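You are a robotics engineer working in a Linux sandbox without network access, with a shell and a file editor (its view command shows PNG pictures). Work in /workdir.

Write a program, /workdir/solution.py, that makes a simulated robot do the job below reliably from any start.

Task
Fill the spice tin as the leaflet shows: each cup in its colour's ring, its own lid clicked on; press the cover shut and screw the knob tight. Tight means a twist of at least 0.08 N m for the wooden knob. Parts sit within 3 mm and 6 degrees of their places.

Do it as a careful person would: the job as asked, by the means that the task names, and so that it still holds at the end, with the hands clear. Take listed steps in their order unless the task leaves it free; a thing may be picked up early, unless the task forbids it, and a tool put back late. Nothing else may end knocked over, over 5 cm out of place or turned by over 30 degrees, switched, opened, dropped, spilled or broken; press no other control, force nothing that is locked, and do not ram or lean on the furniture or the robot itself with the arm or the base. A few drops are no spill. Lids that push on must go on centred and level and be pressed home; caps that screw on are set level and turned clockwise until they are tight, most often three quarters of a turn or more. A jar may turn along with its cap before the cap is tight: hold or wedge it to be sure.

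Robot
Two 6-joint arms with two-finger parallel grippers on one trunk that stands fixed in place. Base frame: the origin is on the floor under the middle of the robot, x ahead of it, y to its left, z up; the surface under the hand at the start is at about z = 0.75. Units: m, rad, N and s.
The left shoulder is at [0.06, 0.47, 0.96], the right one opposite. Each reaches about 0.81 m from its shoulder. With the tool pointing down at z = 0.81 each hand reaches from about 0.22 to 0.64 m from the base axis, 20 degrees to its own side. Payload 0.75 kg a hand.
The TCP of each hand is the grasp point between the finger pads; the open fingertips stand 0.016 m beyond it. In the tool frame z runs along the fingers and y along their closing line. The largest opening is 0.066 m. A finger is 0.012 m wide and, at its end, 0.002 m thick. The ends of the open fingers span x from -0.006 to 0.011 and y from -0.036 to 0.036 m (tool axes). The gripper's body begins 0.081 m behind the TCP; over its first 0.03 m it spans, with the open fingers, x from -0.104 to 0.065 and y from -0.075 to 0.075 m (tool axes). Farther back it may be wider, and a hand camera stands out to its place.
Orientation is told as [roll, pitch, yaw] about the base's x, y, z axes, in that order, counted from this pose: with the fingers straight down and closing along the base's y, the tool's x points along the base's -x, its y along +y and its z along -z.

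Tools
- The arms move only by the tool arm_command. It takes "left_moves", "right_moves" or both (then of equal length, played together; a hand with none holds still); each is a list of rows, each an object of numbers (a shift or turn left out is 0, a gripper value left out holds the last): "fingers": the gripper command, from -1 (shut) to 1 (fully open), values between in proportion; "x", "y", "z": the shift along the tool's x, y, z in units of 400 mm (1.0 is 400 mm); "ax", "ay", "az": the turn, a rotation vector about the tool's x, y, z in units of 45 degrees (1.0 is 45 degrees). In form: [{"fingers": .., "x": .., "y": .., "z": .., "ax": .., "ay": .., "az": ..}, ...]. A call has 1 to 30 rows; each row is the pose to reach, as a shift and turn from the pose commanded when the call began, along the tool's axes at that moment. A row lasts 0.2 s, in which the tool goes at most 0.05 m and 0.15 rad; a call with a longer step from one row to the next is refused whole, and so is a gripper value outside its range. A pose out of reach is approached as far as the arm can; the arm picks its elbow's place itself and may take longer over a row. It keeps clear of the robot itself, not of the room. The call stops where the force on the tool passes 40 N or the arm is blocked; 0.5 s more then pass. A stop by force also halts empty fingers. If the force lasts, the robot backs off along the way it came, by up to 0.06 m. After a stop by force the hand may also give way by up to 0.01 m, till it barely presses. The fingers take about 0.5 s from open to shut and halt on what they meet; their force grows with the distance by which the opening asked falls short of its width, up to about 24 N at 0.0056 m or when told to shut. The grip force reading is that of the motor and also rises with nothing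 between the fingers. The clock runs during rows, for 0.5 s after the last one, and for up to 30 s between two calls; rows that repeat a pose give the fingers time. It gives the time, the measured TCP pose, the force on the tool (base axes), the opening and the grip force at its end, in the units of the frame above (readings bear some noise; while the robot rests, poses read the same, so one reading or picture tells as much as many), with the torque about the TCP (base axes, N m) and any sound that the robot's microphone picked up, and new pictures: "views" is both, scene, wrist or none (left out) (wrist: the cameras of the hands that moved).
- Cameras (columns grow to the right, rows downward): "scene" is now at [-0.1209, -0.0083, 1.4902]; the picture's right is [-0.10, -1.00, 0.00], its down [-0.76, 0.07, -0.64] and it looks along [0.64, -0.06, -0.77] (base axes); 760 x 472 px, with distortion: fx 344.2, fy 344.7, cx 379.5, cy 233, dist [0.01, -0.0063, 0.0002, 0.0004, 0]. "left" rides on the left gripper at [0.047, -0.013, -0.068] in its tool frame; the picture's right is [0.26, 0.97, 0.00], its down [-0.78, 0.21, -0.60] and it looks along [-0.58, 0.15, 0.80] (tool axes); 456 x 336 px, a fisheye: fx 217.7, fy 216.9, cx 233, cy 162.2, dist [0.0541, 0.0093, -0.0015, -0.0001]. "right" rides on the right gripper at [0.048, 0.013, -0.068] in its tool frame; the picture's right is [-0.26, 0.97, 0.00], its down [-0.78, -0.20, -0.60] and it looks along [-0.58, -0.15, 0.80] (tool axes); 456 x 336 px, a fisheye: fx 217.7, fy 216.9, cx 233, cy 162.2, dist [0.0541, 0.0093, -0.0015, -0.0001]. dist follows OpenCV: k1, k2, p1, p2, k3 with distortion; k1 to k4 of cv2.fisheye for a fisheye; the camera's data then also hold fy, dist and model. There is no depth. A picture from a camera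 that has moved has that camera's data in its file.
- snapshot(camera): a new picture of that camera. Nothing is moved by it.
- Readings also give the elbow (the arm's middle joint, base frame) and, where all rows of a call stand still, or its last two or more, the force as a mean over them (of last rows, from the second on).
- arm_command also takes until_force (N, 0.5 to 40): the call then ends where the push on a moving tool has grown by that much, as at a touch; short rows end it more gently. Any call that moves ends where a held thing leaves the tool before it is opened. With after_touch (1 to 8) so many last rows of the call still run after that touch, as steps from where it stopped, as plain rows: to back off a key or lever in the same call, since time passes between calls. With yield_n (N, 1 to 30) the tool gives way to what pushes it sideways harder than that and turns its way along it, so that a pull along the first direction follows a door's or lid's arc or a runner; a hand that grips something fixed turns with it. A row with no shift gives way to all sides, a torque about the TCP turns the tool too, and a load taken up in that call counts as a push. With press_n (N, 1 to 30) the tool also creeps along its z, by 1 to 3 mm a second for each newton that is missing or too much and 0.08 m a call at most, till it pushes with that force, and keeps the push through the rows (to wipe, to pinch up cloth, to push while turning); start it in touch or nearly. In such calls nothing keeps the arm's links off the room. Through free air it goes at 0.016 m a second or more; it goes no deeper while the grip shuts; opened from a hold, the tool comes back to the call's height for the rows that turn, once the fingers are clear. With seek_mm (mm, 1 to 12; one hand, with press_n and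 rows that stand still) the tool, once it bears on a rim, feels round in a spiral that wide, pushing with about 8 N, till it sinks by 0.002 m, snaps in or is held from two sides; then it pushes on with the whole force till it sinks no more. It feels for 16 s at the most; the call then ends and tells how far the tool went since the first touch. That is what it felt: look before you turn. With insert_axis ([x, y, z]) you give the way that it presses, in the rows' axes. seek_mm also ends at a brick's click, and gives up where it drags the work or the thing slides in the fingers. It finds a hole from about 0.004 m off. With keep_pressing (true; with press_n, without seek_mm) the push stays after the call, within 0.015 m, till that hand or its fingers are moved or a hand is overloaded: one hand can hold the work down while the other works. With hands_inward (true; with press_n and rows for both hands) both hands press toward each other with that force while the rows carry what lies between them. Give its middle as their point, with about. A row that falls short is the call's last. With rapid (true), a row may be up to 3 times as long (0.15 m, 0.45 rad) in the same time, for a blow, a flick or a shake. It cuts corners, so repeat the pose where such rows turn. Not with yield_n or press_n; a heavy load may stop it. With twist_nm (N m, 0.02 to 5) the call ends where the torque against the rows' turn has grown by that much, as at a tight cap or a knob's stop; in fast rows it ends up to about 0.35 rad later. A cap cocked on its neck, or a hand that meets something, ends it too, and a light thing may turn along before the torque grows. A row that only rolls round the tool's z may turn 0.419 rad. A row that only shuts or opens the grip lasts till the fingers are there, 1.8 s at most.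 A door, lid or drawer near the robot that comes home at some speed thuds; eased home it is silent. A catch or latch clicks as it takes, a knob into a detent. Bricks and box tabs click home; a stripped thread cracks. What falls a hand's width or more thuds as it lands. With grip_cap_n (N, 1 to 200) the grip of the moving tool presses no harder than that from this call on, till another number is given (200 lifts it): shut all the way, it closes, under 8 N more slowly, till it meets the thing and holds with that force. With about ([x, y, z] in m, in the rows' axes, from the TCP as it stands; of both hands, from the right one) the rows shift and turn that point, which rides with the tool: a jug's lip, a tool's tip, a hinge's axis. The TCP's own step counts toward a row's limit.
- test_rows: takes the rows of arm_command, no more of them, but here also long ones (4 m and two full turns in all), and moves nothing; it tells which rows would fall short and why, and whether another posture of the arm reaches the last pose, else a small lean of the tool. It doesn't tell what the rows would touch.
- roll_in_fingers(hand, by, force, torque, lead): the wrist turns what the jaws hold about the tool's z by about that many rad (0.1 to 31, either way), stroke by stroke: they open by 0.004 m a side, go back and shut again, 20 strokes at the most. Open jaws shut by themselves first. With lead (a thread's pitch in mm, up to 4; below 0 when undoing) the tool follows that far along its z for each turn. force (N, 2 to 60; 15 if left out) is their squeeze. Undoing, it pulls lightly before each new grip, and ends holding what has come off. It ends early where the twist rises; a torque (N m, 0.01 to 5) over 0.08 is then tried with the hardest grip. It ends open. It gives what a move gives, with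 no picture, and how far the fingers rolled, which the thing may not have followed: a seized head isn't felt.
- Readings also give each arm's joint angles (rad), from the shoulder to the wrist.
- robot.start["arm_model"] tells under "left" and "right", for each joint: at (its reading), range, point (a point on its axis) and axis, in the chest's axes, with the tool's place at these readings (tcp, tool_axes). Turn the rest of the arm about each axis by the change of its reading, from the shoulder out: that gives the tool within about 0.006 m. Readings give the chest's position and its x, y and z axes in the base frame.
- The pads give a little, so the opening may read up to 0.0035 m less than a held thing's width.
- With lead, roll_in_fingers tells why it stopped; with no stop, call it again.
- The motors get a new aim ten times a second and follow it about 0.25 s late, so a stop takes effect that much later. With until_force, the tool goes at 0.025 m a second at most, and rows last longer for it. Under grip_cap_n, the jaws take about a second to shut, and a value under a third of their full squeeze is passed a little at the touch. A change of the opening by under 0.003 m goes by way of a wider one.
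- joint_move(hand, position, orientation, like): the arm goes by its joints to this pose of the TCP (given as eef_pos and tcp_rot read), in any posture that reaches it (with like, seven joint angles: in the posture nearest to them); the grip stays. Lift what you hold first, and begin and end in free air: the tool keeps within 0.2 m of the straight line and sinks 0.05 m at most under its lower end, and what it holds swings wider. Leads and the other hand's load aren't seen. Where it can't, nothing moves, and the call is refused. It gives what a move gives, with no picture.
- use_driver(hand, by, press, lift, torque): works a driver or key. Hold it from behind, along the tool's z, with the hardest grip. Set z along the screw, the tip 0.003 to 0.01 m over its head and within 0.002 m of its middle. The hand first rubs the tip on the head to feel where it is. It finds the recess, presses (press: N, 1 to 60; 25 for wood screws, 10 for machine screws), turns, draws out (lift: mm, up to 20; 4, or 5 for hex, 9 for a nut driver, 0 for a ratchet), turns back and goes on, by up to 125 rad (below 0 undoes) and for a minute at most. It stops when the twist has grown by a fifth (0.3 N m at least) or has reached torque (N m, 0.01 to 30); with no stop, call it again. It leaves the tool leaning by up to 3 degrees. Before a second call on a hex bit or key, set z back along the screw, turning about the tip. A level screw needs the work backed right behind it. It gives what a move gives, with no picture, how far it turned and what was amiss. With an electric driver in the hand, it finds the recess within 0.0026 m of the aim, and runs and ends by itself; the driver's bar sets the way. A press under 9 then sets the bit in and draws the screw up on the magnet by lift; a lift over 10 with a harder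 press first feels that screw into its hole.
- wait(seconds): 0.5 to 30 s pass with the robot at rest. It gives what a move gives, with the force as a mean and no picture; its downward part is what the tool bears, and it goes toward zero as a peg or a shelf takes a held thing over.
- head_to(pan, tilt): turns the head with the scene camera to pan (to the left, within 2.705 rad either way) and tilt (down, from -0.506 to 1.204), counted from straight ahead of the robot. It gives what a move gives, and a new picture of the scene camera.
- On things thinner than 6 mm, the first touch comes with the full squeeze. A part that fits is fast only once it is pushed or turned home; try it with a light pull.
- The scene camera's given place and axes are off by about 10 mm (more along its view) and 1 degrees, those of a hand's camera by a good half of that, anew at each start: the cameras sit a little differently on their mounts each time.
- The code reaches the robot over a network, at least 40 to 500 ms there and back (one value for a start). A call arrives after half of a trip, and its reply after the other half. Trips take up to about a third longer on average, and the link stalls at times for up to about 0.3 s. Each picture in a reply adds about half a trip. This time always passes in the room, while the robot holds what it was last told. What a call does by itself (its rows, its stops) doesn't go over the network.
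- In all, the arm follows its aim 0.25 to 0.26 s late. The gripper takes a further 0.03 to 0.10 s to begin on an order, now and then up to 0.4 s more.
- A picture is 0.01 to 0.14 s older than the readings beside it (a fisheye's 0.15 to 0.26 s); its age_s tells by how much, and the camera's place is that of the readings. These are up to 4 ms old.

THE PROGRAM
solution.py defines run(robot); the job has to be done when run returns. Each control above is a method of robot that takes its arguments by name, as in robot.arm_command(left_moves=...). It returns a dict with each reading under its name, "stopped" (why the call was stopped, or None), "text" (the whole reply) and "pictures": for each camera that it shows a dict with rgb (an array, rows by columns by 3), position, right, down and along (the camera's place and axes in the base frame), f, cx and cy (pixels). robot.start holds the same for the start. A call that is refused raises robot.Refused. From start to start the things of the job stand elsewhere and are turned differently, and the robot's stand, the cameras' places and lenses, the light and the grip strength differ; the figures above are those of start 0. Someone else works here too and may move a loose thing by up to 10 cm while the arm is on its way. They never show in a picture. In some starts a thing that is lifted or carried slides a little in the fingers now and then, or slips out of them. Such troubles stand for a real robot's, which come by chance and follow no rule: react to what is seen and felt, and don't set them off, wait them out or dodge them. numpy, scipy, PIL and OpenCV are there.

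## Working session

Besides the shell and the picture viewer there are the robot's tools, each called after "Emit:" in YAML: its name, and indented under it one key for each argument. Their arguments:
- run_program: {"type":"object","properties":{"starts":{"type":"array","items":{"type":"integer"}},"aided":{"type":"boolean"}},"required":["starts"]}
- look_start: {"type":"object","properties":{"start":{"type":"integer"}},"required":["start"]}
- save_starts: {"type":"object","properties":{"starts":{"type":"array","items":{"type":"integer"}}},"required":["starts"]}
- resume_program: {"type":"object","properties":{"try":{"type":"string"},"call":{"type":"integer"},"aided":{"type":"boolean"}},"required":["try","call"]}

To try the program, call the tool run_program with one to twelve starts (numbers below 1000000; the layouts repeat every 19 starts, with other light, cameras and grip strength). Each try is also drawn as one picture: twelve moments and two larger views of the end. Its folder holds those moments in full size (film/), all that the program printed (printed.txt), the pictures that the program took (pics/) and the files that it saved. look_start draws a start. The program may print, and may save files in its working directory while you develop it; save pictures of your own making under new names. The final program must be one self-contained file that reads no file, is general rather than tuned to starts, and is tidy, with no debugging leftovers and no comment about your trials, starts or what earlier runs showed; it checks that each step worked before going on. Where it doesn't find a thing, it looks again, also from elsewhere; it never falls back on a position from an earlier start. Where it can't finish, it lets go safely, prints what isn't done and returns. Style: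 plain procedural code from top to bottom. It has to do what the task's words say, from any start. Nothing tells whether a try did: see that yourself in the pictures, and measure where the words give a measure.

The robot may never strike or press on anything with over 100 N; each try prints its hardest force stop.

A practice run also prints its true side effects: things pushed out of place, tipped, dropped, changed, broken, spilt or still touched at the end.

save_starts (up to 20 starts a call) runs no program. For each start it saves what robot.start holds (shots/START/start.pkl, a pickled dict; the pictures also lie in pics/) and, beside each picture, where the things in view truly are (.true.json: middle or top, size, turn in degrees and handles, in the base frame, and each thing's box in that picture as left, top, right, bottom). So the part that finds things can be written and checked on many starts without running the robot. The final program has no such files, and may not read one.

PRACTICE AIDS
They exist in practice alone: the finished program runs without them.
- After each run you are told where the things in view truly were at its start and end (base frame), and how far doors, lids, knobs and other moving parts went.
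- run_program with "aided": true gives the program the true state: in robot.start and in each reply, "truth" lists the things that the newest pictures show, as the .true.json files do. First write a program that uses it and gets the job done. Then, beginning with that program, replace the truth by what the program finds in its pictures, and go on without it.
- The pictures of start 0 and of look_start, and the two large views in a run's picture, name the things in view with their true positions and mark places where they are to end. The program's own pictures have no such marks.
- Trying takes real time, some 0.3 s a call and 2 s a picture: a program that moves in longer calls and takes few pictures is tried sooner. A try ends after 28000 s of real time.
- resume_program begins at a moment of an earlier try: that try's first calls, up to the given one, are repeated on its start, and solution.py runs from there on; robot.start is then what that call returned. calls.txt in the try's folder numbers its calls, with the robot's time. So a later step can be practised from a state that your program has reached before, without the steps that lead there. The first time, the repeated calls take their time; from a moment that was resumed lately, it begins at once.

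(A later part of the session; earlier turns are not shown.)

View /workdir/pics/m0.png

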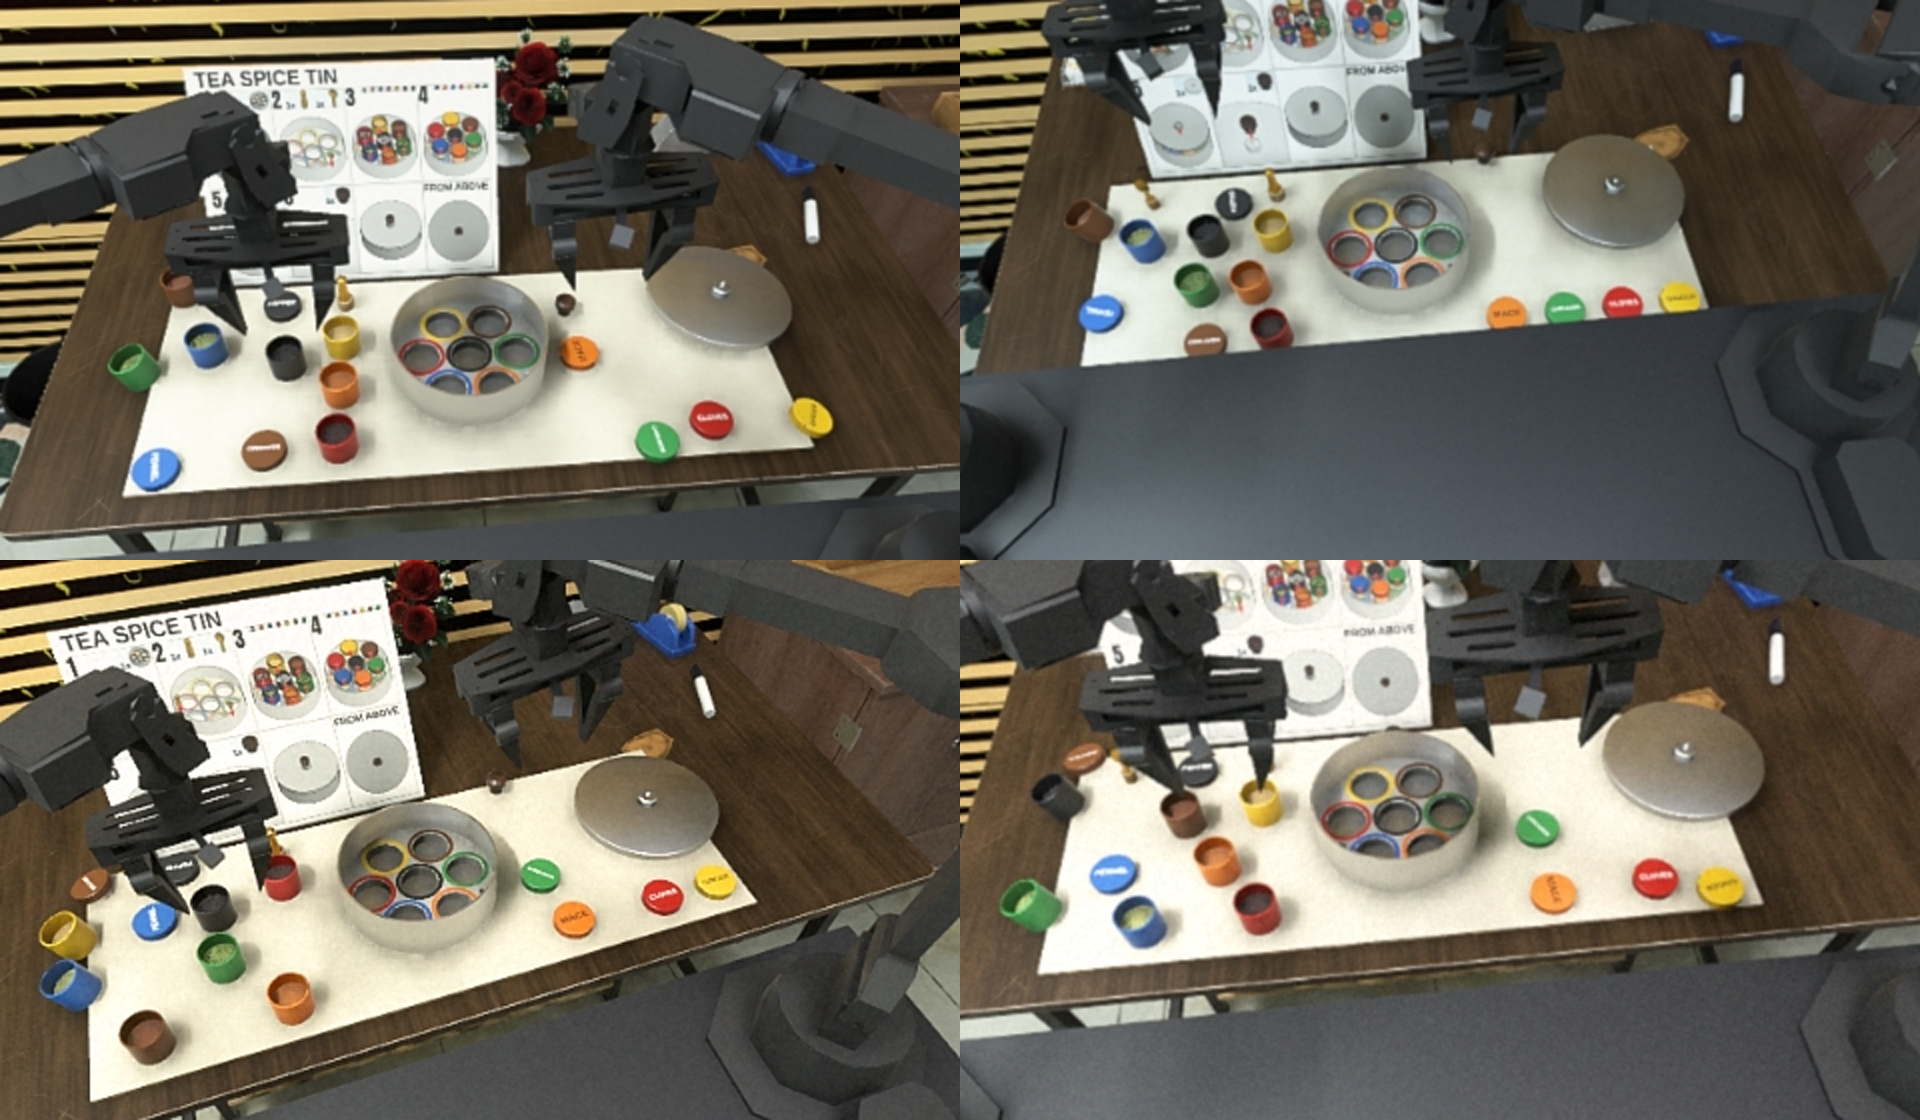

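View /workdir/pics/m1.png

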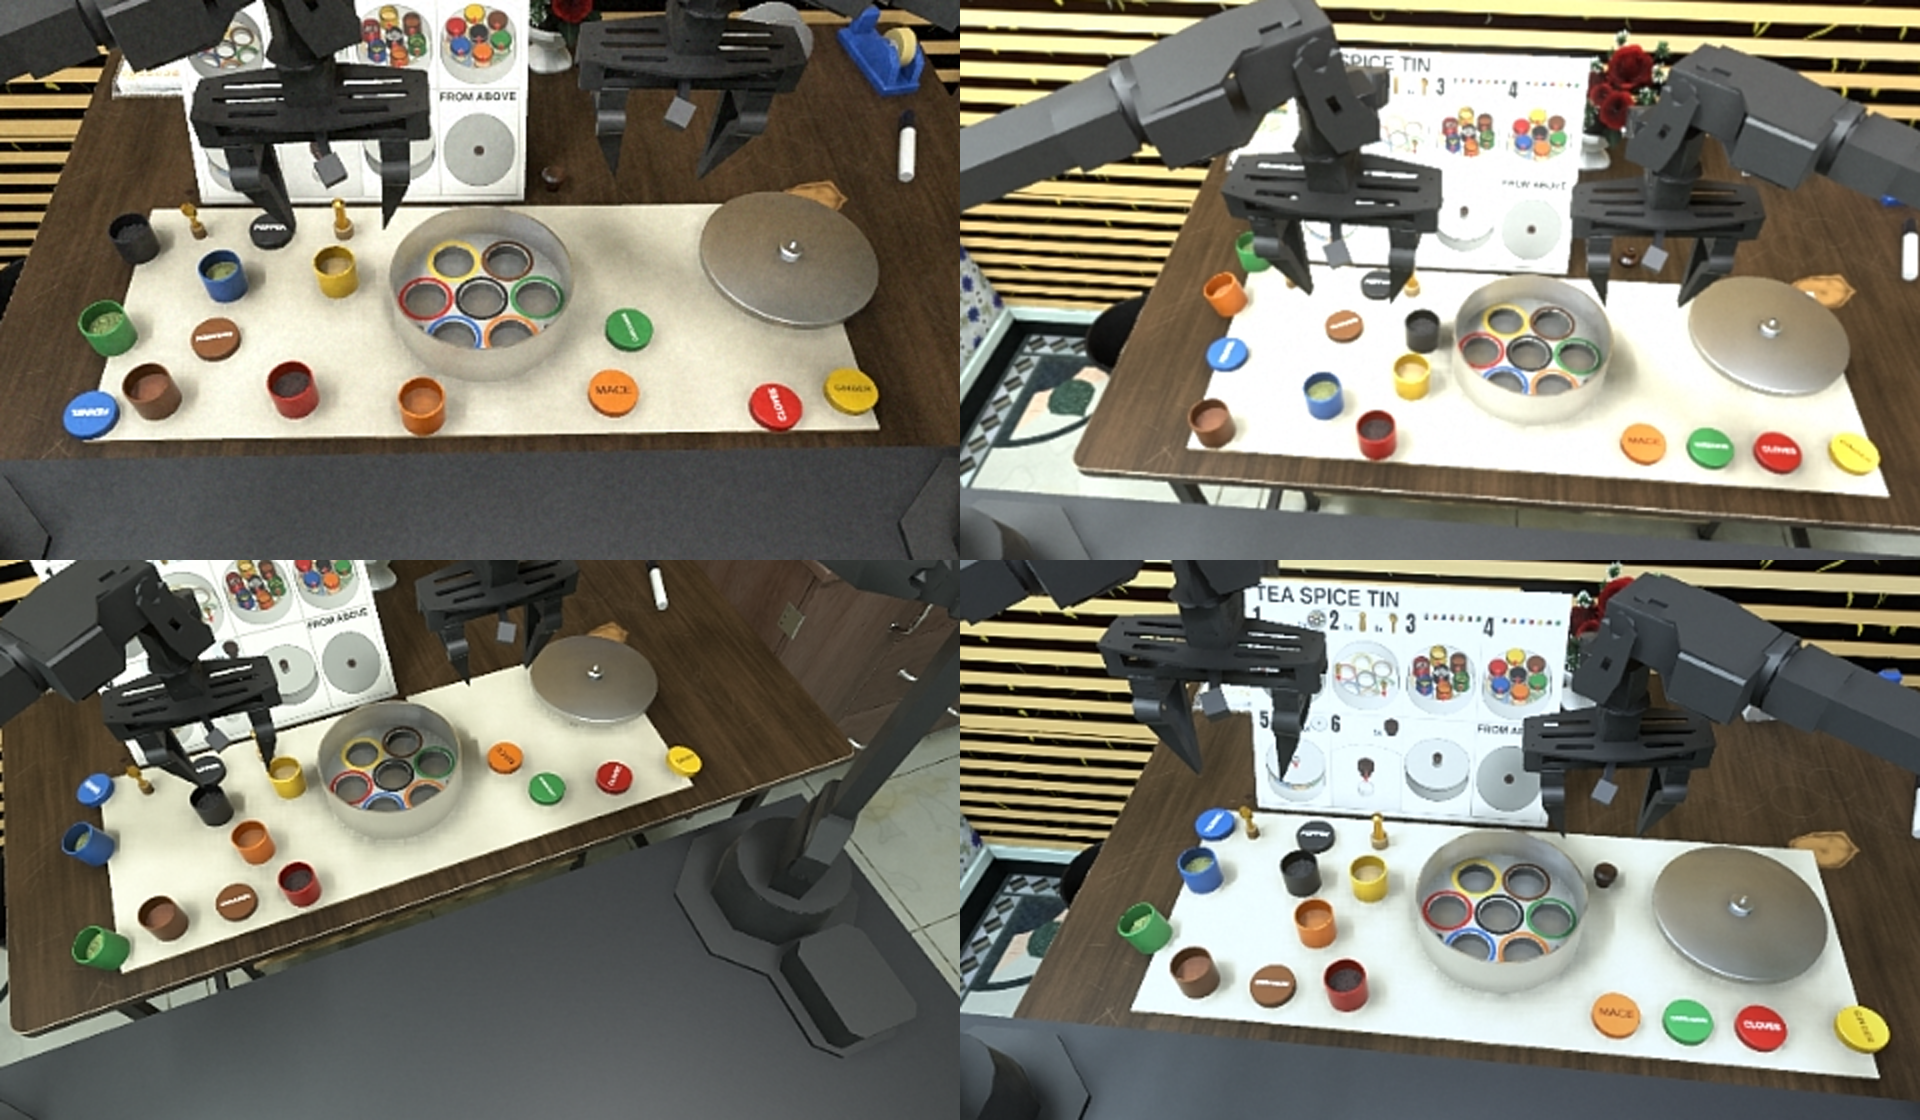

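```bash
cd /workdir; cat > show2.py <<'E'
import pickle, json, glob
names=set()
for i in range(19):
    th={}
    for f in glob.glob(f'shots/{i}/pics/*.true.json'):
        d=json.load(open(f))
        for t in d['things']:
            th[t['name']]=t; names.add(t['name'])
    s=pickle.load(open(f'shots/{i}/start.pkl','rb'))
    print(i,len(th),'pestle',th.get('brass pestle',{}).get('centre'),th.get('brass pestle',{}).get('tilt'),'spoon',th.get('brass spice spoon',{}).get('centre'),th.get('brass spice spoon',{}).get('yaw'),'tilted',[(n,t['tilt']) for n,t in th.items() if t['tilt']>1], s['head pan, tilt'], s['pictures']['scene']['position'], s['pictures']['scene']['f'],s['pictures']['left']['f'])
print(names)
E
python3 show2.py
```

```text
0 16 pestle [0.57, 0.11, 0.787] 0 spoon [0.57, 0.29, 0.786] -90.0 tilted [('green spice cup', 13), ('yellow cup lid', 13)] [-0.096, 0.876] [-0.1209 -0.0083  1.4902] 344.2 217.7
1 16 pestle [0.47, 0.16, 0.787] 0 spoon [0.47, 0.34, 0.786] -90.0 tilted [('brown spice cup', 18)] [-0.115, 1.114] [-0.1386 -0.0079  1.4717] 299.4 217.7
2 16 pestle [0.57, 0.01, 0.787] 0 spoon [0.57, 0.19, 0.786] -90.0 tilted [('yellow spice cup', 15), ('blue spice cup', 17), ('brown cup lid', 15)] [-0.342, 0.897] [-0.1268 -0.0285  1.4886] 350.5 217.7
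3 16 pestle [0.57, 0.16, 0.787] 0 spoon [0.57, 0.34, 0.786] -90.0 tilted [('green spice cup', 16), ('black spice cup', 17), ('brown cup lid', 11)] [-0.098, 1.0] [-0.1296 -0.0076  1.4801] 358.1 217.7
4 16 pestle [0.52, 0.16, 0.787] 0 spoon [0.52, 0.34, 0.786] -90.0 tilted [] [-0.007, 0.97] [-1.2690e-01 -5.0000e-04  1.4825e+00] 380.4 217.7
5 16 pestle [0.57, 0.11, 0.787] 0 spoon [0.57, 0.29, 0.786] -90.0 tilted [('orange spice cup', 16)] [0.072, 0.881] [-0.1211  0.0063  1.4897] 339.9 217.7
6 16 pestle [0.57, 0.06, 0.787] 0 spoon [0.57, 0.24, 0.786] -90.0 tilted [('green spice cup', 18), ('blue spice cup', 16), ('yellow cup lid', 16), ('blue cup lid', 13)] [-0.368, 1.089] [-0.1409 -0.0254  1.4734] 301.9 217.7
7 16 pestle [0.52, 0.16, 0.787] 0 spoon [0.52, 0.34, 0.786] -90.0 tilted [('green spice cup', 16)] [0.108, 0.916] [-0.1236  0.009   1.4868] 346.6 217.7
8 16 pestle [0.52, 0.11, 0.787] 0 spoon [0.52, 0.29, 0.786] -90.0 tilted [('brown spice cup', 18), ('black cup lid', 11)] [-0.11, 1.075] [-0.1354 -0.0078  1.4744] 396.0 217.7
9 16 pestle [0.52, 0.11, 0.787] 0 spoon [0.52, 0.29, 0.786] -90.0 tilted [('blue spice cup', 13), ('black cup lid', 14)] [-0.291, 1.052] [-0.1363 -0.0212  1.4761] 304.1 217.7
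10 16 pestle [0.57, 0.01, 0.787] 0 spoon [0.57, 0.19, 0.786] -90.0 tilted [('black cup lid', 13)] [-0.241, 0.791] [-0.118  -0.0219  1.4978] 310.4 217.7
11 16 pestle [0.52, 0.21, 0.787] 0 spoon [0.52, 0.39, 0.786] -90.0 tilted [('yellow cup lid', 17), ('blue cup lid', 15)] [-0.047, 0.981] [-0.1279 -0.0036  1.4815] 376.8 217.7
12 16 pestle [0.47, 0.06, 0.787] 0 spoon [0.47, 0.24, 0.786] -90.0 tilted [('blue spice cup', 13), ('black spice cup', 16), ('blue cup lid', 16)] [-0.18, 1.03] [-0.1327 -0.0134  1.4778] 363.9 217.7
13 16 pestle [0.52, 0.16, 0.787] 0 spoon [0.52, 0.34, 0.786] -90.0 tilted [('black cup lid', 10)] [0.091, 0.895] [-0.1221  0.0078  1.4885] 383.5 217.7
14 16 pestle [0.47, 0.16, 0.787] 0 spoon [0.47, 0.34, 0.786] -90.0 tilted [('black spice cup', 15), ('blue cup lid', 11)] [-0.084, 1.03] [-0.1317 -0.0064  1.4778] 361.2 217.7
15 16 pestle [0.62, 0.06, 0.787] 0 spoon [0.62, 0.24, 0.786] -90.0 tilted [('brown spice cup', 16), ('black spice cup', 14)] [0.012, 1.08] [-1.355e-01  1.000e-03  1.474e+00] 307.7 217.7
16 16 pestle [0.47, 0.16, 0.787] 0 spoon [0.47, 0.34, 0.786] -90.0 tilted [('brown cup lid', 15), ('blue cup lid', 12)] [-0.031, 0.967] [-0.1267 -0.0025  1.4827] 358.6 217.7
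17 16 pestle [0.57, 0.21, 0.787] 0 spoon [0.57, 0.39, 0.786] -90.0 tilted [('blue spice cup', 18), ('blue cup lid', 17)] [0.072, 0.86] [-0.1197  0.0062  1.4916] 322.7 217.7
18 16 pestle [0.52, 0.01, 0.787] 0 spoon [0.52, 0.19, 0.786] -90.0 tilted [('yellow cup lid', 17)] [-0.398, 0.991] [-0.1347 -0.0303  1.4807] 336.9 217.7
{'green cup lid', 'red cup lid', 'yellow spice cup', 'brown spice cup', 'black cup lid', 'brown cup lid', 'black spice cup', 'green spice cup', 'red spice cup', 'brass spice spoon', 'orange spice cup', 'blue spice cup', 'brass pestle', 'blue cup lid', 'orange cup lid', 'yellow cup lid'}
```

```bash
mkdir -p /workdir/dev; cd /workdir; cat > dev/lib0.py <<'E'
import numpy as np, cv2, pickle, json
from scipy.spatial.transform import Rotation as Rot
R0 = np.diag([-1., 1., -1.])
CMD = {}
LAST = {}
LOG = []
def rot_of(rpy): return Rot.from_euler('xyz', rpy).as_matrix() @ R0
def rpy_of(R): return Rot.from_matrix(R @ R0).as_euler('xyz')
def note(r, tag=''):
    LAST.clear(); LAST.update(r)
    LOG.append((tag, {k: v for k, v in r.items()}, {h: (CMD[h][0].copy(), CMD[h][1].copy()) for h in CMD}))
    return r
def meas(h): return np.array(LAST[h + '_eef_pos']), rot_of(LAST[h + '_tcp_rot'])
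def init(robot):
    note(robot.start, 'start')
    for h in ('left', 'right'): CMD[h] = meas(h)
def row(h, p, R, f=None):
    p0, Rc = CMD[h]
    d = Rc.T @ (p - p0) / 0.4
    a = Rot.from_matrix(Rc.T @ R).as_rotvec() / (np.pi / 4)
    r = dict(x=float(d[0]), y=float(d[1]), z=float(d[2]), ax=float(a[0]), ay=float(a[1]), az=float(a[2]))
    if f is not None: r['fingers'] = float(f)
    return r
def move(robot, h, p, R=None, f=None, step=0.04, hold=1, tag='', **kw):
    p = np.array(p, float); p0, Rc = CMD[h]
    if R is None: R = Rc
    rv = Rot.from_matrix(Rc.T @ R).as_rotvec()
    n = int(max(1, np.ceil(np.linalg.norm(p - p0) / step), np.ceil(np.linalg.norm(rv) / 0.14)))
    rows = [row(h, p0 + (p - p0) * t, Rc @ Rot.from_rotvec(rv * t).as_matrix(), f) for t in np.arange(1, n + 1) / n]
    rows += [rows[-1]] * hold
    r = robot.arm_command(**{h + '_moves': rows}, **kw)
    CMD[h] = (p, R)
    note(r, tag)
    pm, Rm = meas(h)
    print(tag, h, 'cmd', p.round(4), 'err mm', ((pm - p) * 1000).round(1), 'rot deg', np.degrees(Rot.from_matrix(Rm @ R.T).as_rotvec()).round(1), 'F', r[h + '_contact_force'], 'gap', r[h + '_finger_gap'], r['stopped'])
    return r
def dump(): pickle.dump(LOG, open('log.pkl', 'wb'))
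E
cat > dev/e1.py <<'E'
def run(robot):
    init(robot)
    print([a for a in dir(robot) if not a.startswith('_')])
    move(robot,'right',[0.35,-0.35,1.05],rot_of([0,0,0]))
    move(robot,'left',[0.30,0.45,1.05],rot_of([0,0,0]))
    r=note(robot.head_to(pan=0.2,tilt=0.7),'head'); print(r['text'])
    # leaflet close
    for y,z in ((0.30,0.97),(0.14,0.97)):
        move(robot,'left',[0.45,y,1.0],rot_of([0,-0.9,0]))
        move(robot,'left',[0.60,y,z-0.04],rot_of([0,-0.9,0]),views='wrist',tag='leaf')
    move(robot,'left',[0.45,0.14,1.0],rot_of([0,-0.3,0]))
    move(robot,'left',[0.45,0.0,0.93],rot_of([0,0.,0]),views='wrist',tag='tin')
    move(robot,'left',[0.46,0.0,0.87],rot_of([0,0.,0]),views='wrist',tag='tin')
    move(robot,'left',[0.50,0.0,0.90],rot_of([0,0.5,0]),views='wrist',tag='tin')
    move(robot,'left',[0.50,0.1,0.92],rot_of([0,0.,0]))
    move(robot,'left',[0.57,0.11,0.85],rot_of([0,0.,0]),views='wrist',tag='pestle')
    move(robot,'left',[0.57,0.29,0.85],rot_of([0,0.,0]),views='wrist',tag='spoon')
    move(robot,'left',[0.35,0.29,0.98],rot_of([0,0.,0]))
    move(robot,'right',[0.54,-0.42,0.87],rot_of([0,0.,0]),views='wrist',tag='cover')
    r=move(robot,'right',[0.54,-0.2,0.85],rot_of([0,0.,0]),views='both',tag='knob')
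    print(r['text']); print(r.get('truth'))
    dump()
E
cat dev/lib0.py dev/e1.py > solution.py
```

```text
(no output)
```

Emit:
run_program:
  starts: [0]
  aided: true

```text
start 0: the program ran to its end; ended at 38 s after 17 calls; force stops 0; side effects: none; picture: runs/002_start0/film.png
truly, at the start (base frame, m): green spice cup middle [0.462, 0.377, 0.776], turned -63.0 degrees; brown spice cup middle [0.604, 0.342, 0.779], turned -73.0 degrees; yellow spice cup middle [0.49, 0.11, 0.779], turned -90.0 degrees; red spice cup middle [0.33, 0.11, 0.779], turned -90.0 degrees; blue spice cup middle [0.49, 0.29, 0.779], turned -90.0 degrees; orange spice cup middle [0.41, 0.11, 0.779], turned -90.0 degrees; black spice cup middle [0.46, 0.182, 0.779], turned 34.0 degrees; brass spice spoon middle [0.57, 0.29, 0.786], turned -90.0 degrees; brass pestle middle [0.57, 0.11, 0.787], turned -90.0 degrees; green cup lid middle [0.304, -0.283, 0.764], turned -176.0 degrees; brown cup lid middle [0.33, 0.2, 0.764], turned -90.0 degrees; yellow cup lid middle [0.325, -0.49, 0.762], turned -28.0 degrees; red cup lid middle [0.33, -0.36, 0.764], turned -90.0 degrees; blue cup lid middle [0.314, 0.325, 0.764], turned -169.0 degrees; orange cup lid middle [0.451, -0.211, 0.764], turned 9.0 degrees; black cup lid middle [0.57, 0.2, 0.764], turned -90.0 degrees
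truly, at the end (base frame, m): green spice cup middle [0.462, 0.377, 0.776], turned -63.0 degrees; brown spice cup middle [0.604, 0.342, 0.779], turned -73.0 degrees; yellow spice cup middle [0.49, 0.11, 0.779], turned -90.0 degrees; red spice cup middle [0.33, 0.11, 0.779], turned -90.0 degrees; blue spice cup middle [0.49, 0.29, 0.779], turned -90.0 degrees; orange spice cup middle [0.41, 0.11, 0.779], turned -90.0 degrees; black spice cup middle [0.46, 0.182, 0.779], turned 34.0 degrees; brass spice spoon middle [0.57, 0.29, 0.786], turned -90.0 degrees; brass pestle middle [0.57, 0.11, 0.787], turned -90.0 degrees; green cup lid middle [0.304, -0.283, 0.764], turned -176.0 degrees; brown cup lid middle [0.33, 0.2, 0.764], turned -90.0 degrees; yellow cup lid middle [0.325, -0.49, 0.762], turned -28.0 degrees; red cup lid middle [0.33, -0.36, 0.764], turned -90.0 degrees; blue cup lid middle [0.314, 0.325, 0.764], turned -169.0 degrees; orange cup lid middle [0.451, -0.211, 0.764], turned 9.0 degrees; black cup lid middle [0.57, 0.2, 0.764], turned -90.0 degrees
ow a turn about the tool's z of: [2.443, -3.491]
chest position: [0.0, -0.0001, 0.9601]
chest axes: [[1.0, 0.0, 0.0], [0.0, 1.0, 0.0], [0.0, 0.0, 1.0]]
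head pan, tilt: [0.201, 0.702]
[{'name': 'green spice cup', 'centre': [0.462, 0.377, 0.776], 'size': [0.048, 0.048, 0.042], 'yaw': -63.0, 'tilt': 13, 'foot_top_z': [0.748, 0.803]}, {'name': 'brown spice cup', 'centre': [0.604, 0.342, 0.779], 'size': [0.048, 0.048, 0.042], 'yaw': -73.0, 'tilt': 0, 'foot_top_z': [0.758, 0.8]}, {'name': 'yellow spice cup', 'centre': [0.49, 0.11, 0.779], 'size': [0.048, 0.048, 0.042], 'yaw': -90.0, 'tilt': 0, 'foot_top_z': [0.758, 0.8]}, {'name': 'red spice cup', 'centre': [0.33, 0.11, 0.779], 'size': [0.048, 0.048, 0.042], 'yaw': -90.0, 'tilt': 0, 'foot_top_z': [0.758, 0.8]}, {'name': 'blue spice cup', 'centre': [0.49, 0.29, 0.779], 'size': [0.048, 0.048, 0.042], 'yaw': -90.0, 'tilt': 0, 'foot_top_z': [0.758, 0.8]}, {'name': 'orange spice cup', 'centre': [0.41, 0.11, 0.779], 'size': [0.048, 0.048, 0.042], 'yaw': -90.0, 'tilt': 0, 'foot_top_z': [0.758, 0.8]}, {'name': 'black spice cup', 'centre': [0.46, 0.182, 0.779], 'size': [0.048, 0.048, 0.042], 'yaw': 34.0, 'tilt': 0, 'foot_top_z': [0.758, 0.8]}, {'name': 'brass spice spoon', 'centre': [0.57, 0.29, 0.786], 'size': [0.019, 0.007, 0.057], 'yaw': -90.0, 'tilt': 0, 'foot_top_z': [0.758, 0.815]}, {'name': 'brass pestle', 'centre': [0.57, 0.11, 0.787], 'size': [0.014, 0.014, 0.058], 'yaw': -90.0, 'tilt': 0, 'foot_top_z': [0.758, 0.816]}, {'name': 'green cup lid', 'centre': [0.304, -0.283, 0.764], 'size': [0.054, 0.054, 0.012], 'yaw': -176.0, 'tilt': 0, 'foot_top_z': [0.758, 0.77]}, {'name': 'brown cup lid', 'centre': [0.33, 0.2, 0.764], 'size': [0.054, 0.054, 0.012], 'yaw': -90.0, 'tilt': 0, 'foot_top_z': [0.758, 0.77]}, {'name': 'yellow cup lid', 'centre': [0.325, -0.49, 0.762], 'size': [0.054, 0.054, 0.012], 'yaw': -28.0, 'tilt': 13, 'foot_top_z': [0.748, 0.776]}, {'name': 'red cup lid', 'centre':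 [0.33, -0.36, 0.764], 'size': [0.054, 0.054, 0.012], 'yaw': -90.0, 'tilt': 0, 'foot_top_z': [0.758, 0.77]}, {'name': 'blue cup lid', 'centre': [0.314, 0.325, 0.764], 'size': [0.054, 0.054, 0.012], 'yaw': -169.0, 'tilt': 0, 'foot_top_z': [0.758, 0.77]}, {'name': 'orange cup lid', 'centre': [0.451, -0.211, 0.764], 'size': [0.054, 0.054, 0.012], 'yaw': 9.0, 'tilt': 0, 'foot_top_z': [0.758, 0.77]}, {'name': 'black cup lid', 'centre': [0.57, 0.2, 0.764], 'size': [0.054, 0.054, 0.012], 'yaw': -90.0, 'tilt': 0, 'foot_top_z': [0.758, 0.77]}]
```

```bash
cd /workdir; ls runs runs/002_start0 runs/002_start0/*/; cut -c1-250 runs/002_start0/printed.txt | head -70; cat runs/002_start0/calls.txt | cut -c1-150
```

```text
runs:
002_start0

runs/002_start0:
calls.txt
film
film.png
log.pkl
pics
printed.txt
solution.py

runs/002_start0/film/:
00_0s.png
01_6s.png
02_6s.png
03_14s.png
04_20s.png
05_20s.png
06_26s.png
07_26s.png
08_32s.png
09_37s.png
10_37s.png
11_38s.png

runs/002_start0/pics/:
000_left.json
000_left.png
000_right.json
000_right.png
000_scene.json
000_scene.png
003_scene.json
003_scene.png
005_left.json
005_left.png
008_left.json
008_left.png
010_left.json
010_left.png
012_left.json
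012_left.png
013_left.json
013_left.png
016_left.json
016_left.png
017_left.json
017_left.png
020_right.json
020_right.png
021_right.json
021_right.png
021_scene.json
021_scene.png
['Refused', 'start']
 right cmd [ 0.35 -0.35  1.05] err mm [ 0.5  0.  -1.8] rot deg [ 0.1  0.6 -0.3] F [5.7, 2.8, 3.1] gap 0.066 None
 left cmd [0.3  0.45 1.05] err mm [ 2.5 -2.4 -0.2] rot deg [-0.9  0.5  0. ] F [5.2, -1.4, 2.0] gap 0.066 None
clock: 6.5
left_eef_pos: [0.3022, 0.4478, 1.0495]
left_tcp_rot: [-0.016, 0.009, -0.002]
left_contact_force: [5.8, -1.4, 3.0]
left_wrist_torque: [0.06, -0.03, 0.04]
left_finger_gap: 0.066
left_grasp_force: 0.0
left_joint angles: [0.077, -0.375, 0.0, 1.986, 0.016, 1.541, 0.075]
left_elbow: [0.0049, 0.4741, 1.2612]
right_eef_pos: [0.3506, -0.3498, 1.0481]
right_tcp_rot: [0.003, 0.007, -0.002]
right_contact_force: [6.9, 2.8, 2.4]
right_wrist_torque: [-0.04, 0.04, -0.15]
right_finger_gap: 0.066
right_grasp_force: 0.1
right_joint angles: [0.387, -0.143, 0.0, 1.772, 0.007, 1.518, 0.389]
right_elbow: [0.0752, -0.464, 1.2651]
chest position: [0.0, -0.0001, 0.9601]
chest axes: [[1.0, 0.0, 0.0], [0.0, 1.0, 0.0], [0.0, 0.0, 1.0]]
head pan, tilt: [0.201, 0.702]
 left cmd [0.45 0.3  1.  ] err mm [0.1 0.5 3.3] rot deg [-0.8 -0.2  0.4] F [0.9, -0.9, 2.2] gap 0.066 None
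leaf left cmd [0.6  0.3  0.93] err mm [-5.  -2.5 -1.9] rot deg [-0.6  0.7  0.2] F [-6.7, 2.5, 0.9] gap 0.066 None
 left cmd [0.45 0.14 1.  ] err mm [ -2.3   1.2 -10.7] rot deg [ 1.1  1.  -0.2] F [-0.2, -0.1, -4.2] gap 0.066 None
leaf left cmd [0.6  0.14 0.93] err mm [-2.5  0.6  0.7] rot deg [-0.3  0.6  0.3] F [-7.5, 6.0, 1.8] gap 0.066 None
 left cmd [0.45 0.14 1.  ] err mm [  2.3   0.5 -12.3] rot deg [0.7 1.4 0.3] F [0.5, -0.9, -3.3] gap 0.066 None
tin left cmd [0.45 0.   0.93] err mm [ 2.5 36.9 21.7] rot deg [ 0.  -4.3  0. ] F [-3.8, 5.1, -0.5] gap 0.066 None
tin left cmd [0.46 0.   0.87] err mm [ 3.9 35.7 12.8] rot deg [ 0.5 -3.8 -0.1] F [9.0, -10.7, 0.6] gap 0.066 None
tin left cmd [0.5 0.  0.9] err mm [-33.4  35.4  -6. ] rot deg [  0.  -30.8   0. ] F [-4.2, 4.6, 1.4] gap 0.066 None
 left cmd [0.5  0.1  0.92] err mm [-41.5  38.6 -16.9] rot deg [  0.3 -30.1   0.2] F [6.4, -6.4, -2.1] gap 0.066 None
pestle left cmd [0.57 0.11 0.85] err mm [-18.6  36.7  36.3] rot deg [ -0.4 -30.5   0.4] F [-7.3, 6.0, 0.8] gap 0.066 None
spoon left cmd [0.57 0.29 0.85] err mm [-18.1  34.   27. ] rot deg [ -0.4 -29.7   0.4] F [7.3, -3.5, -1.8] gap 0.066 None
 left cmd [0.35 0.29 0.98] err mm [-48.8  35.  -94.8] rot deg [ -0.6 -30.9   0.5] F [5.2, -2.3, -1.7] gap 0.066 None
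cover right cmd [ 0.54 -0.42  0.87] err mm [-2.9  4.2 -0.3] rot deg [ 0.5  0.7 -0. ] F [-8.1, -0.1, 0.4] gap 0.066 None
knob right cmd [ 0.54 -0.2   0.85] err mm [-3.5  2.4  0.3] rot deg [0.2 0.5 0.6] F [-10.4, -6.2, 1.0] gap 0.066 None
clock: 37.4
left_eef_pos: [0.3006, 0.3252, 0.8849]
left_tcp_rot: [-0.012, -0.539, 0.011]
left_contact_force: [4.7, -2.5, -1.6]
left_wrist_torque: [-0.01, 0.01, -0.05]
left_finger_gap: 0.066
left_grasp_force: 0.1
left_joint angles: [0.805, -0.248, 0.0, 2.59, -0.787, 0.541, 1.445]
left_elbow: [0.049, 0.482, 1.2649]
right_eef_pos: [0.5365, -0.1976, 0.8503]
right_tcp_rot: [0.004, 0.009, 0.011]
right_contact_force: [-10.4, -6.2, 1.0]
right_wrist_torque: [0.06, -0.03, 0.07]
right_finger_gap: 0.066
right_grasp_force: 0.2
right_joint angles: [0.517, 0.813, 0.0, 1.002, 0.007, 1.333, 0.503]
right_elbow: [0.285, -0.3422, 1.1231]
right joints allow a turn about the tool's z of: [2.443, -3.491]
chest position: [0.0, -0.0001, 0.9601]
chest axes: [[1.0, 0.0, 0.0], [0.0, 1.0, 0.0], [0.0, 0.0, 1.0]]
head pan, tilt: [0.201, 0.702]
[{'name': 'green spice cup', 'centre': [0.462, 0.377, 0.776], 'size': [0.048, 0.048, 0.042], 'yaw': -63.0, 'tilt': 13, 'foot_top_z': [0.748, 0.803]}, {'name': 'brown spice cup', 'centre': [0.604, 0.342, 0.779], 'size': [0.048, 0.048, 0.042], 'yaw': -
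1 2.0 s arm_command
2 4.9 s arm_command
3 6.5 s head_to
4 9.1 s arm_command
5 11.3 s arm_command
6 13.8 s arm_command
7 16.0 s arm_command
8 18.3 s arm_command
9 20.3 s arm_command
10 22.0 s arm_command
11 23.3 s arm_command
12 25.7 s arm_command
13 27.4 s arm_command
14 29.7 s arm_command
15 32.4 s arm_command
16 34.9 s arm_command
17 37.4 s arm_command
```

```bash
cd /workdir; python3 -c "
import pickle
L=pickle.load(open('runs/002_start0/log.pkl','rb'))
for i in (9,10,11):
    print(i,L[i][0]); print('\n'.join(l for l in L[i][1]['text'].split('\n') if not l.startswith(('right_','chest','head'))))
print(L[9][1].keys())
"
python3 -c "
import cv2,numpy as np
d='runs/002_start0/pics/'
ims=[cv2.rotate(cv2.imread(d+n+'.png'),cv2.ROTATE_180) for n in ('005_left','008_left')]
cv2.imwrite('pics/a.png',cv2.resize(np.hstack(ims),None,fx=2.1,fy=2.1,interpolation=cv2.INTER_CUBIC))
"
```

```text
9 tin
clock: 20.3
left_eef_pos: [0.4525, 0.0369, 0.9517]
left_tcp_rot: [0.0, -0.075, 0.0]
left_contact_force: [-3.8, 5.1, -0.5]
left_wrist_torque: [-0.04, -0.08, -0.04]
left_finger_gap: 0.066
left_grasp_force: 0.0
left_joint angles: [0.853, 1.019, 0.0, 0.267, -0.058, 1.806, 0.838]
left_elbow: [0.2481, 0.2541, 1.0669]
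left hand out of reach, approached as far as the arm can: row 4 (row 4: the arm is stretched; short by 0.042 m and 0.07 rad)
left joints allow a turn about the tool's z of: [3.84, -2.094]
10 tin
clock: 22.0
left_eef_pos: [0.4639, 0.0357, 0.8828]
left_tcp_rot: [0.009, -0.066, -0.002]
left_contact_force: [9.0, -10.7, 0.6]
left_wrist_torque: [0.11, 0.02, -0.01]
left_finger_gap: 0.066
left_grasp_force: 0.1
left_joint angles: [0.84, 1.012, 0.0, 0.513, -0.054, 1.58, 0.836]
left_elbow: [0.251, 0.2571, 1.069]
left joints allow a turn about the tool's z of: [3.84, -2.094]
11 tin
clock: 23.3
left_eef_pos: [0.4666, 0.0354, 0.894]
left_tcp_rot: [0.0, -0.037, 0.0]
left_contact_force: [-4.2, 4.6, 1.4]
left_wrist_torque: [-0.03, -0.04, 0.06]
left_finger_gap: 0.066
left_grasp_force: 0.0
left_joint angles: [0.827, 1.117, 0.0, 0.269, -0.026, 1.733, 0.822]
left_elbow: [0.2601, 0.2519, 1.0379]
left hand out of reach, approached as far as the arm can: row 1 (row 1: the arm is stretched; short by 0.008 m and 0.087 rad)
left joints allow a turn about the tool's z of: [3.84, -2.094]
dict_keys(['stopped', 'text', 'clock', 'left_eef_pos', 'left_tcp_rot', 'left_contact_force', 'left_wrist_torque', 'left_finger_gap', 'left_grasp_force', 'left_joint angles', 'left_elbow', 'left hand out of reach, approached as far as the arm can', 'right_eef_pos', 'right_tcp_rot', 'right_contact_force', 'right_wrist_torque', 'right_finger_gap', 'right_grasp_force', 'right_joint angles', 'right_elbow', "left joints allow a turn about the tool's z of", 'chest position', 'chest axes', 'head pan, tilt', 'truth', 'pictures'])
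```

View /workdir/pics/a.png

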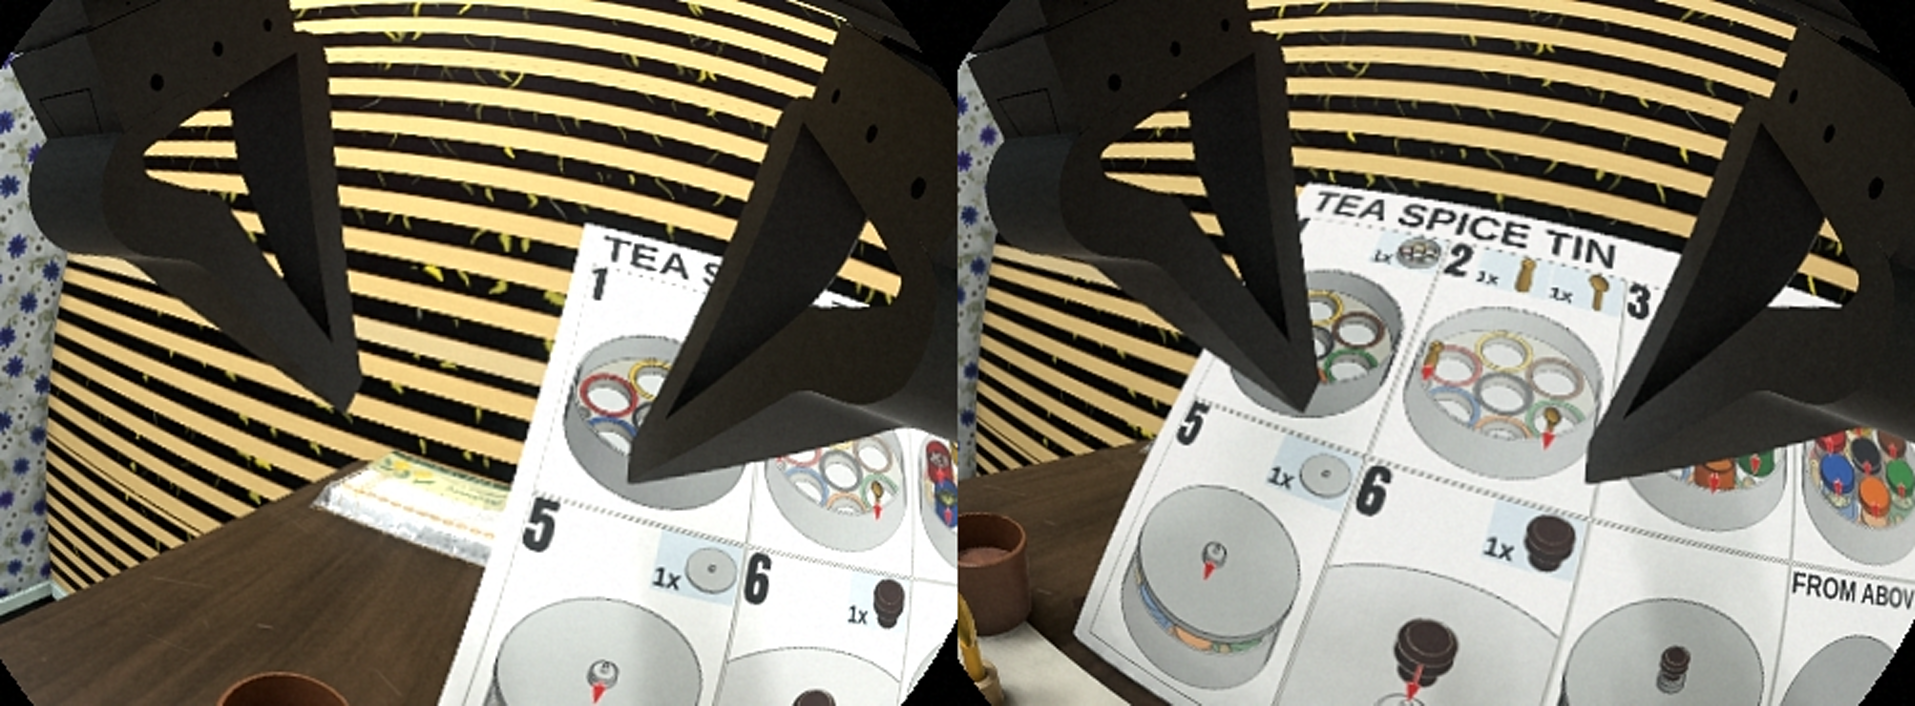

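```bash
cd /workdir; python3 -c "
import cv2,numpy as np
d='runs/002_start0/pics/'
ims=[cv2.rotate(cv2.imread(d+n+'.png'),cv2.ROTATE_180) for n in ('012_left','016_left','020_right','021_right')]
cv2.imwrite('pics/a.png',cv2.resize(np.vstack([np.hstack(ims[:2]),np.hstack(ims[2:])]),None,fx=2.,fy=2.,interpolation=cv2.INTER_CUBIC))
im=cv2.imread(d+'003_scene.png')
cv2.imwrite('pics/b.png',cv2.resize(im[140:380,300:680],None,fx=4.,fy=4.,interpolation=cv2.INTER_CUBIC))
"
```

```text
(no output)
```

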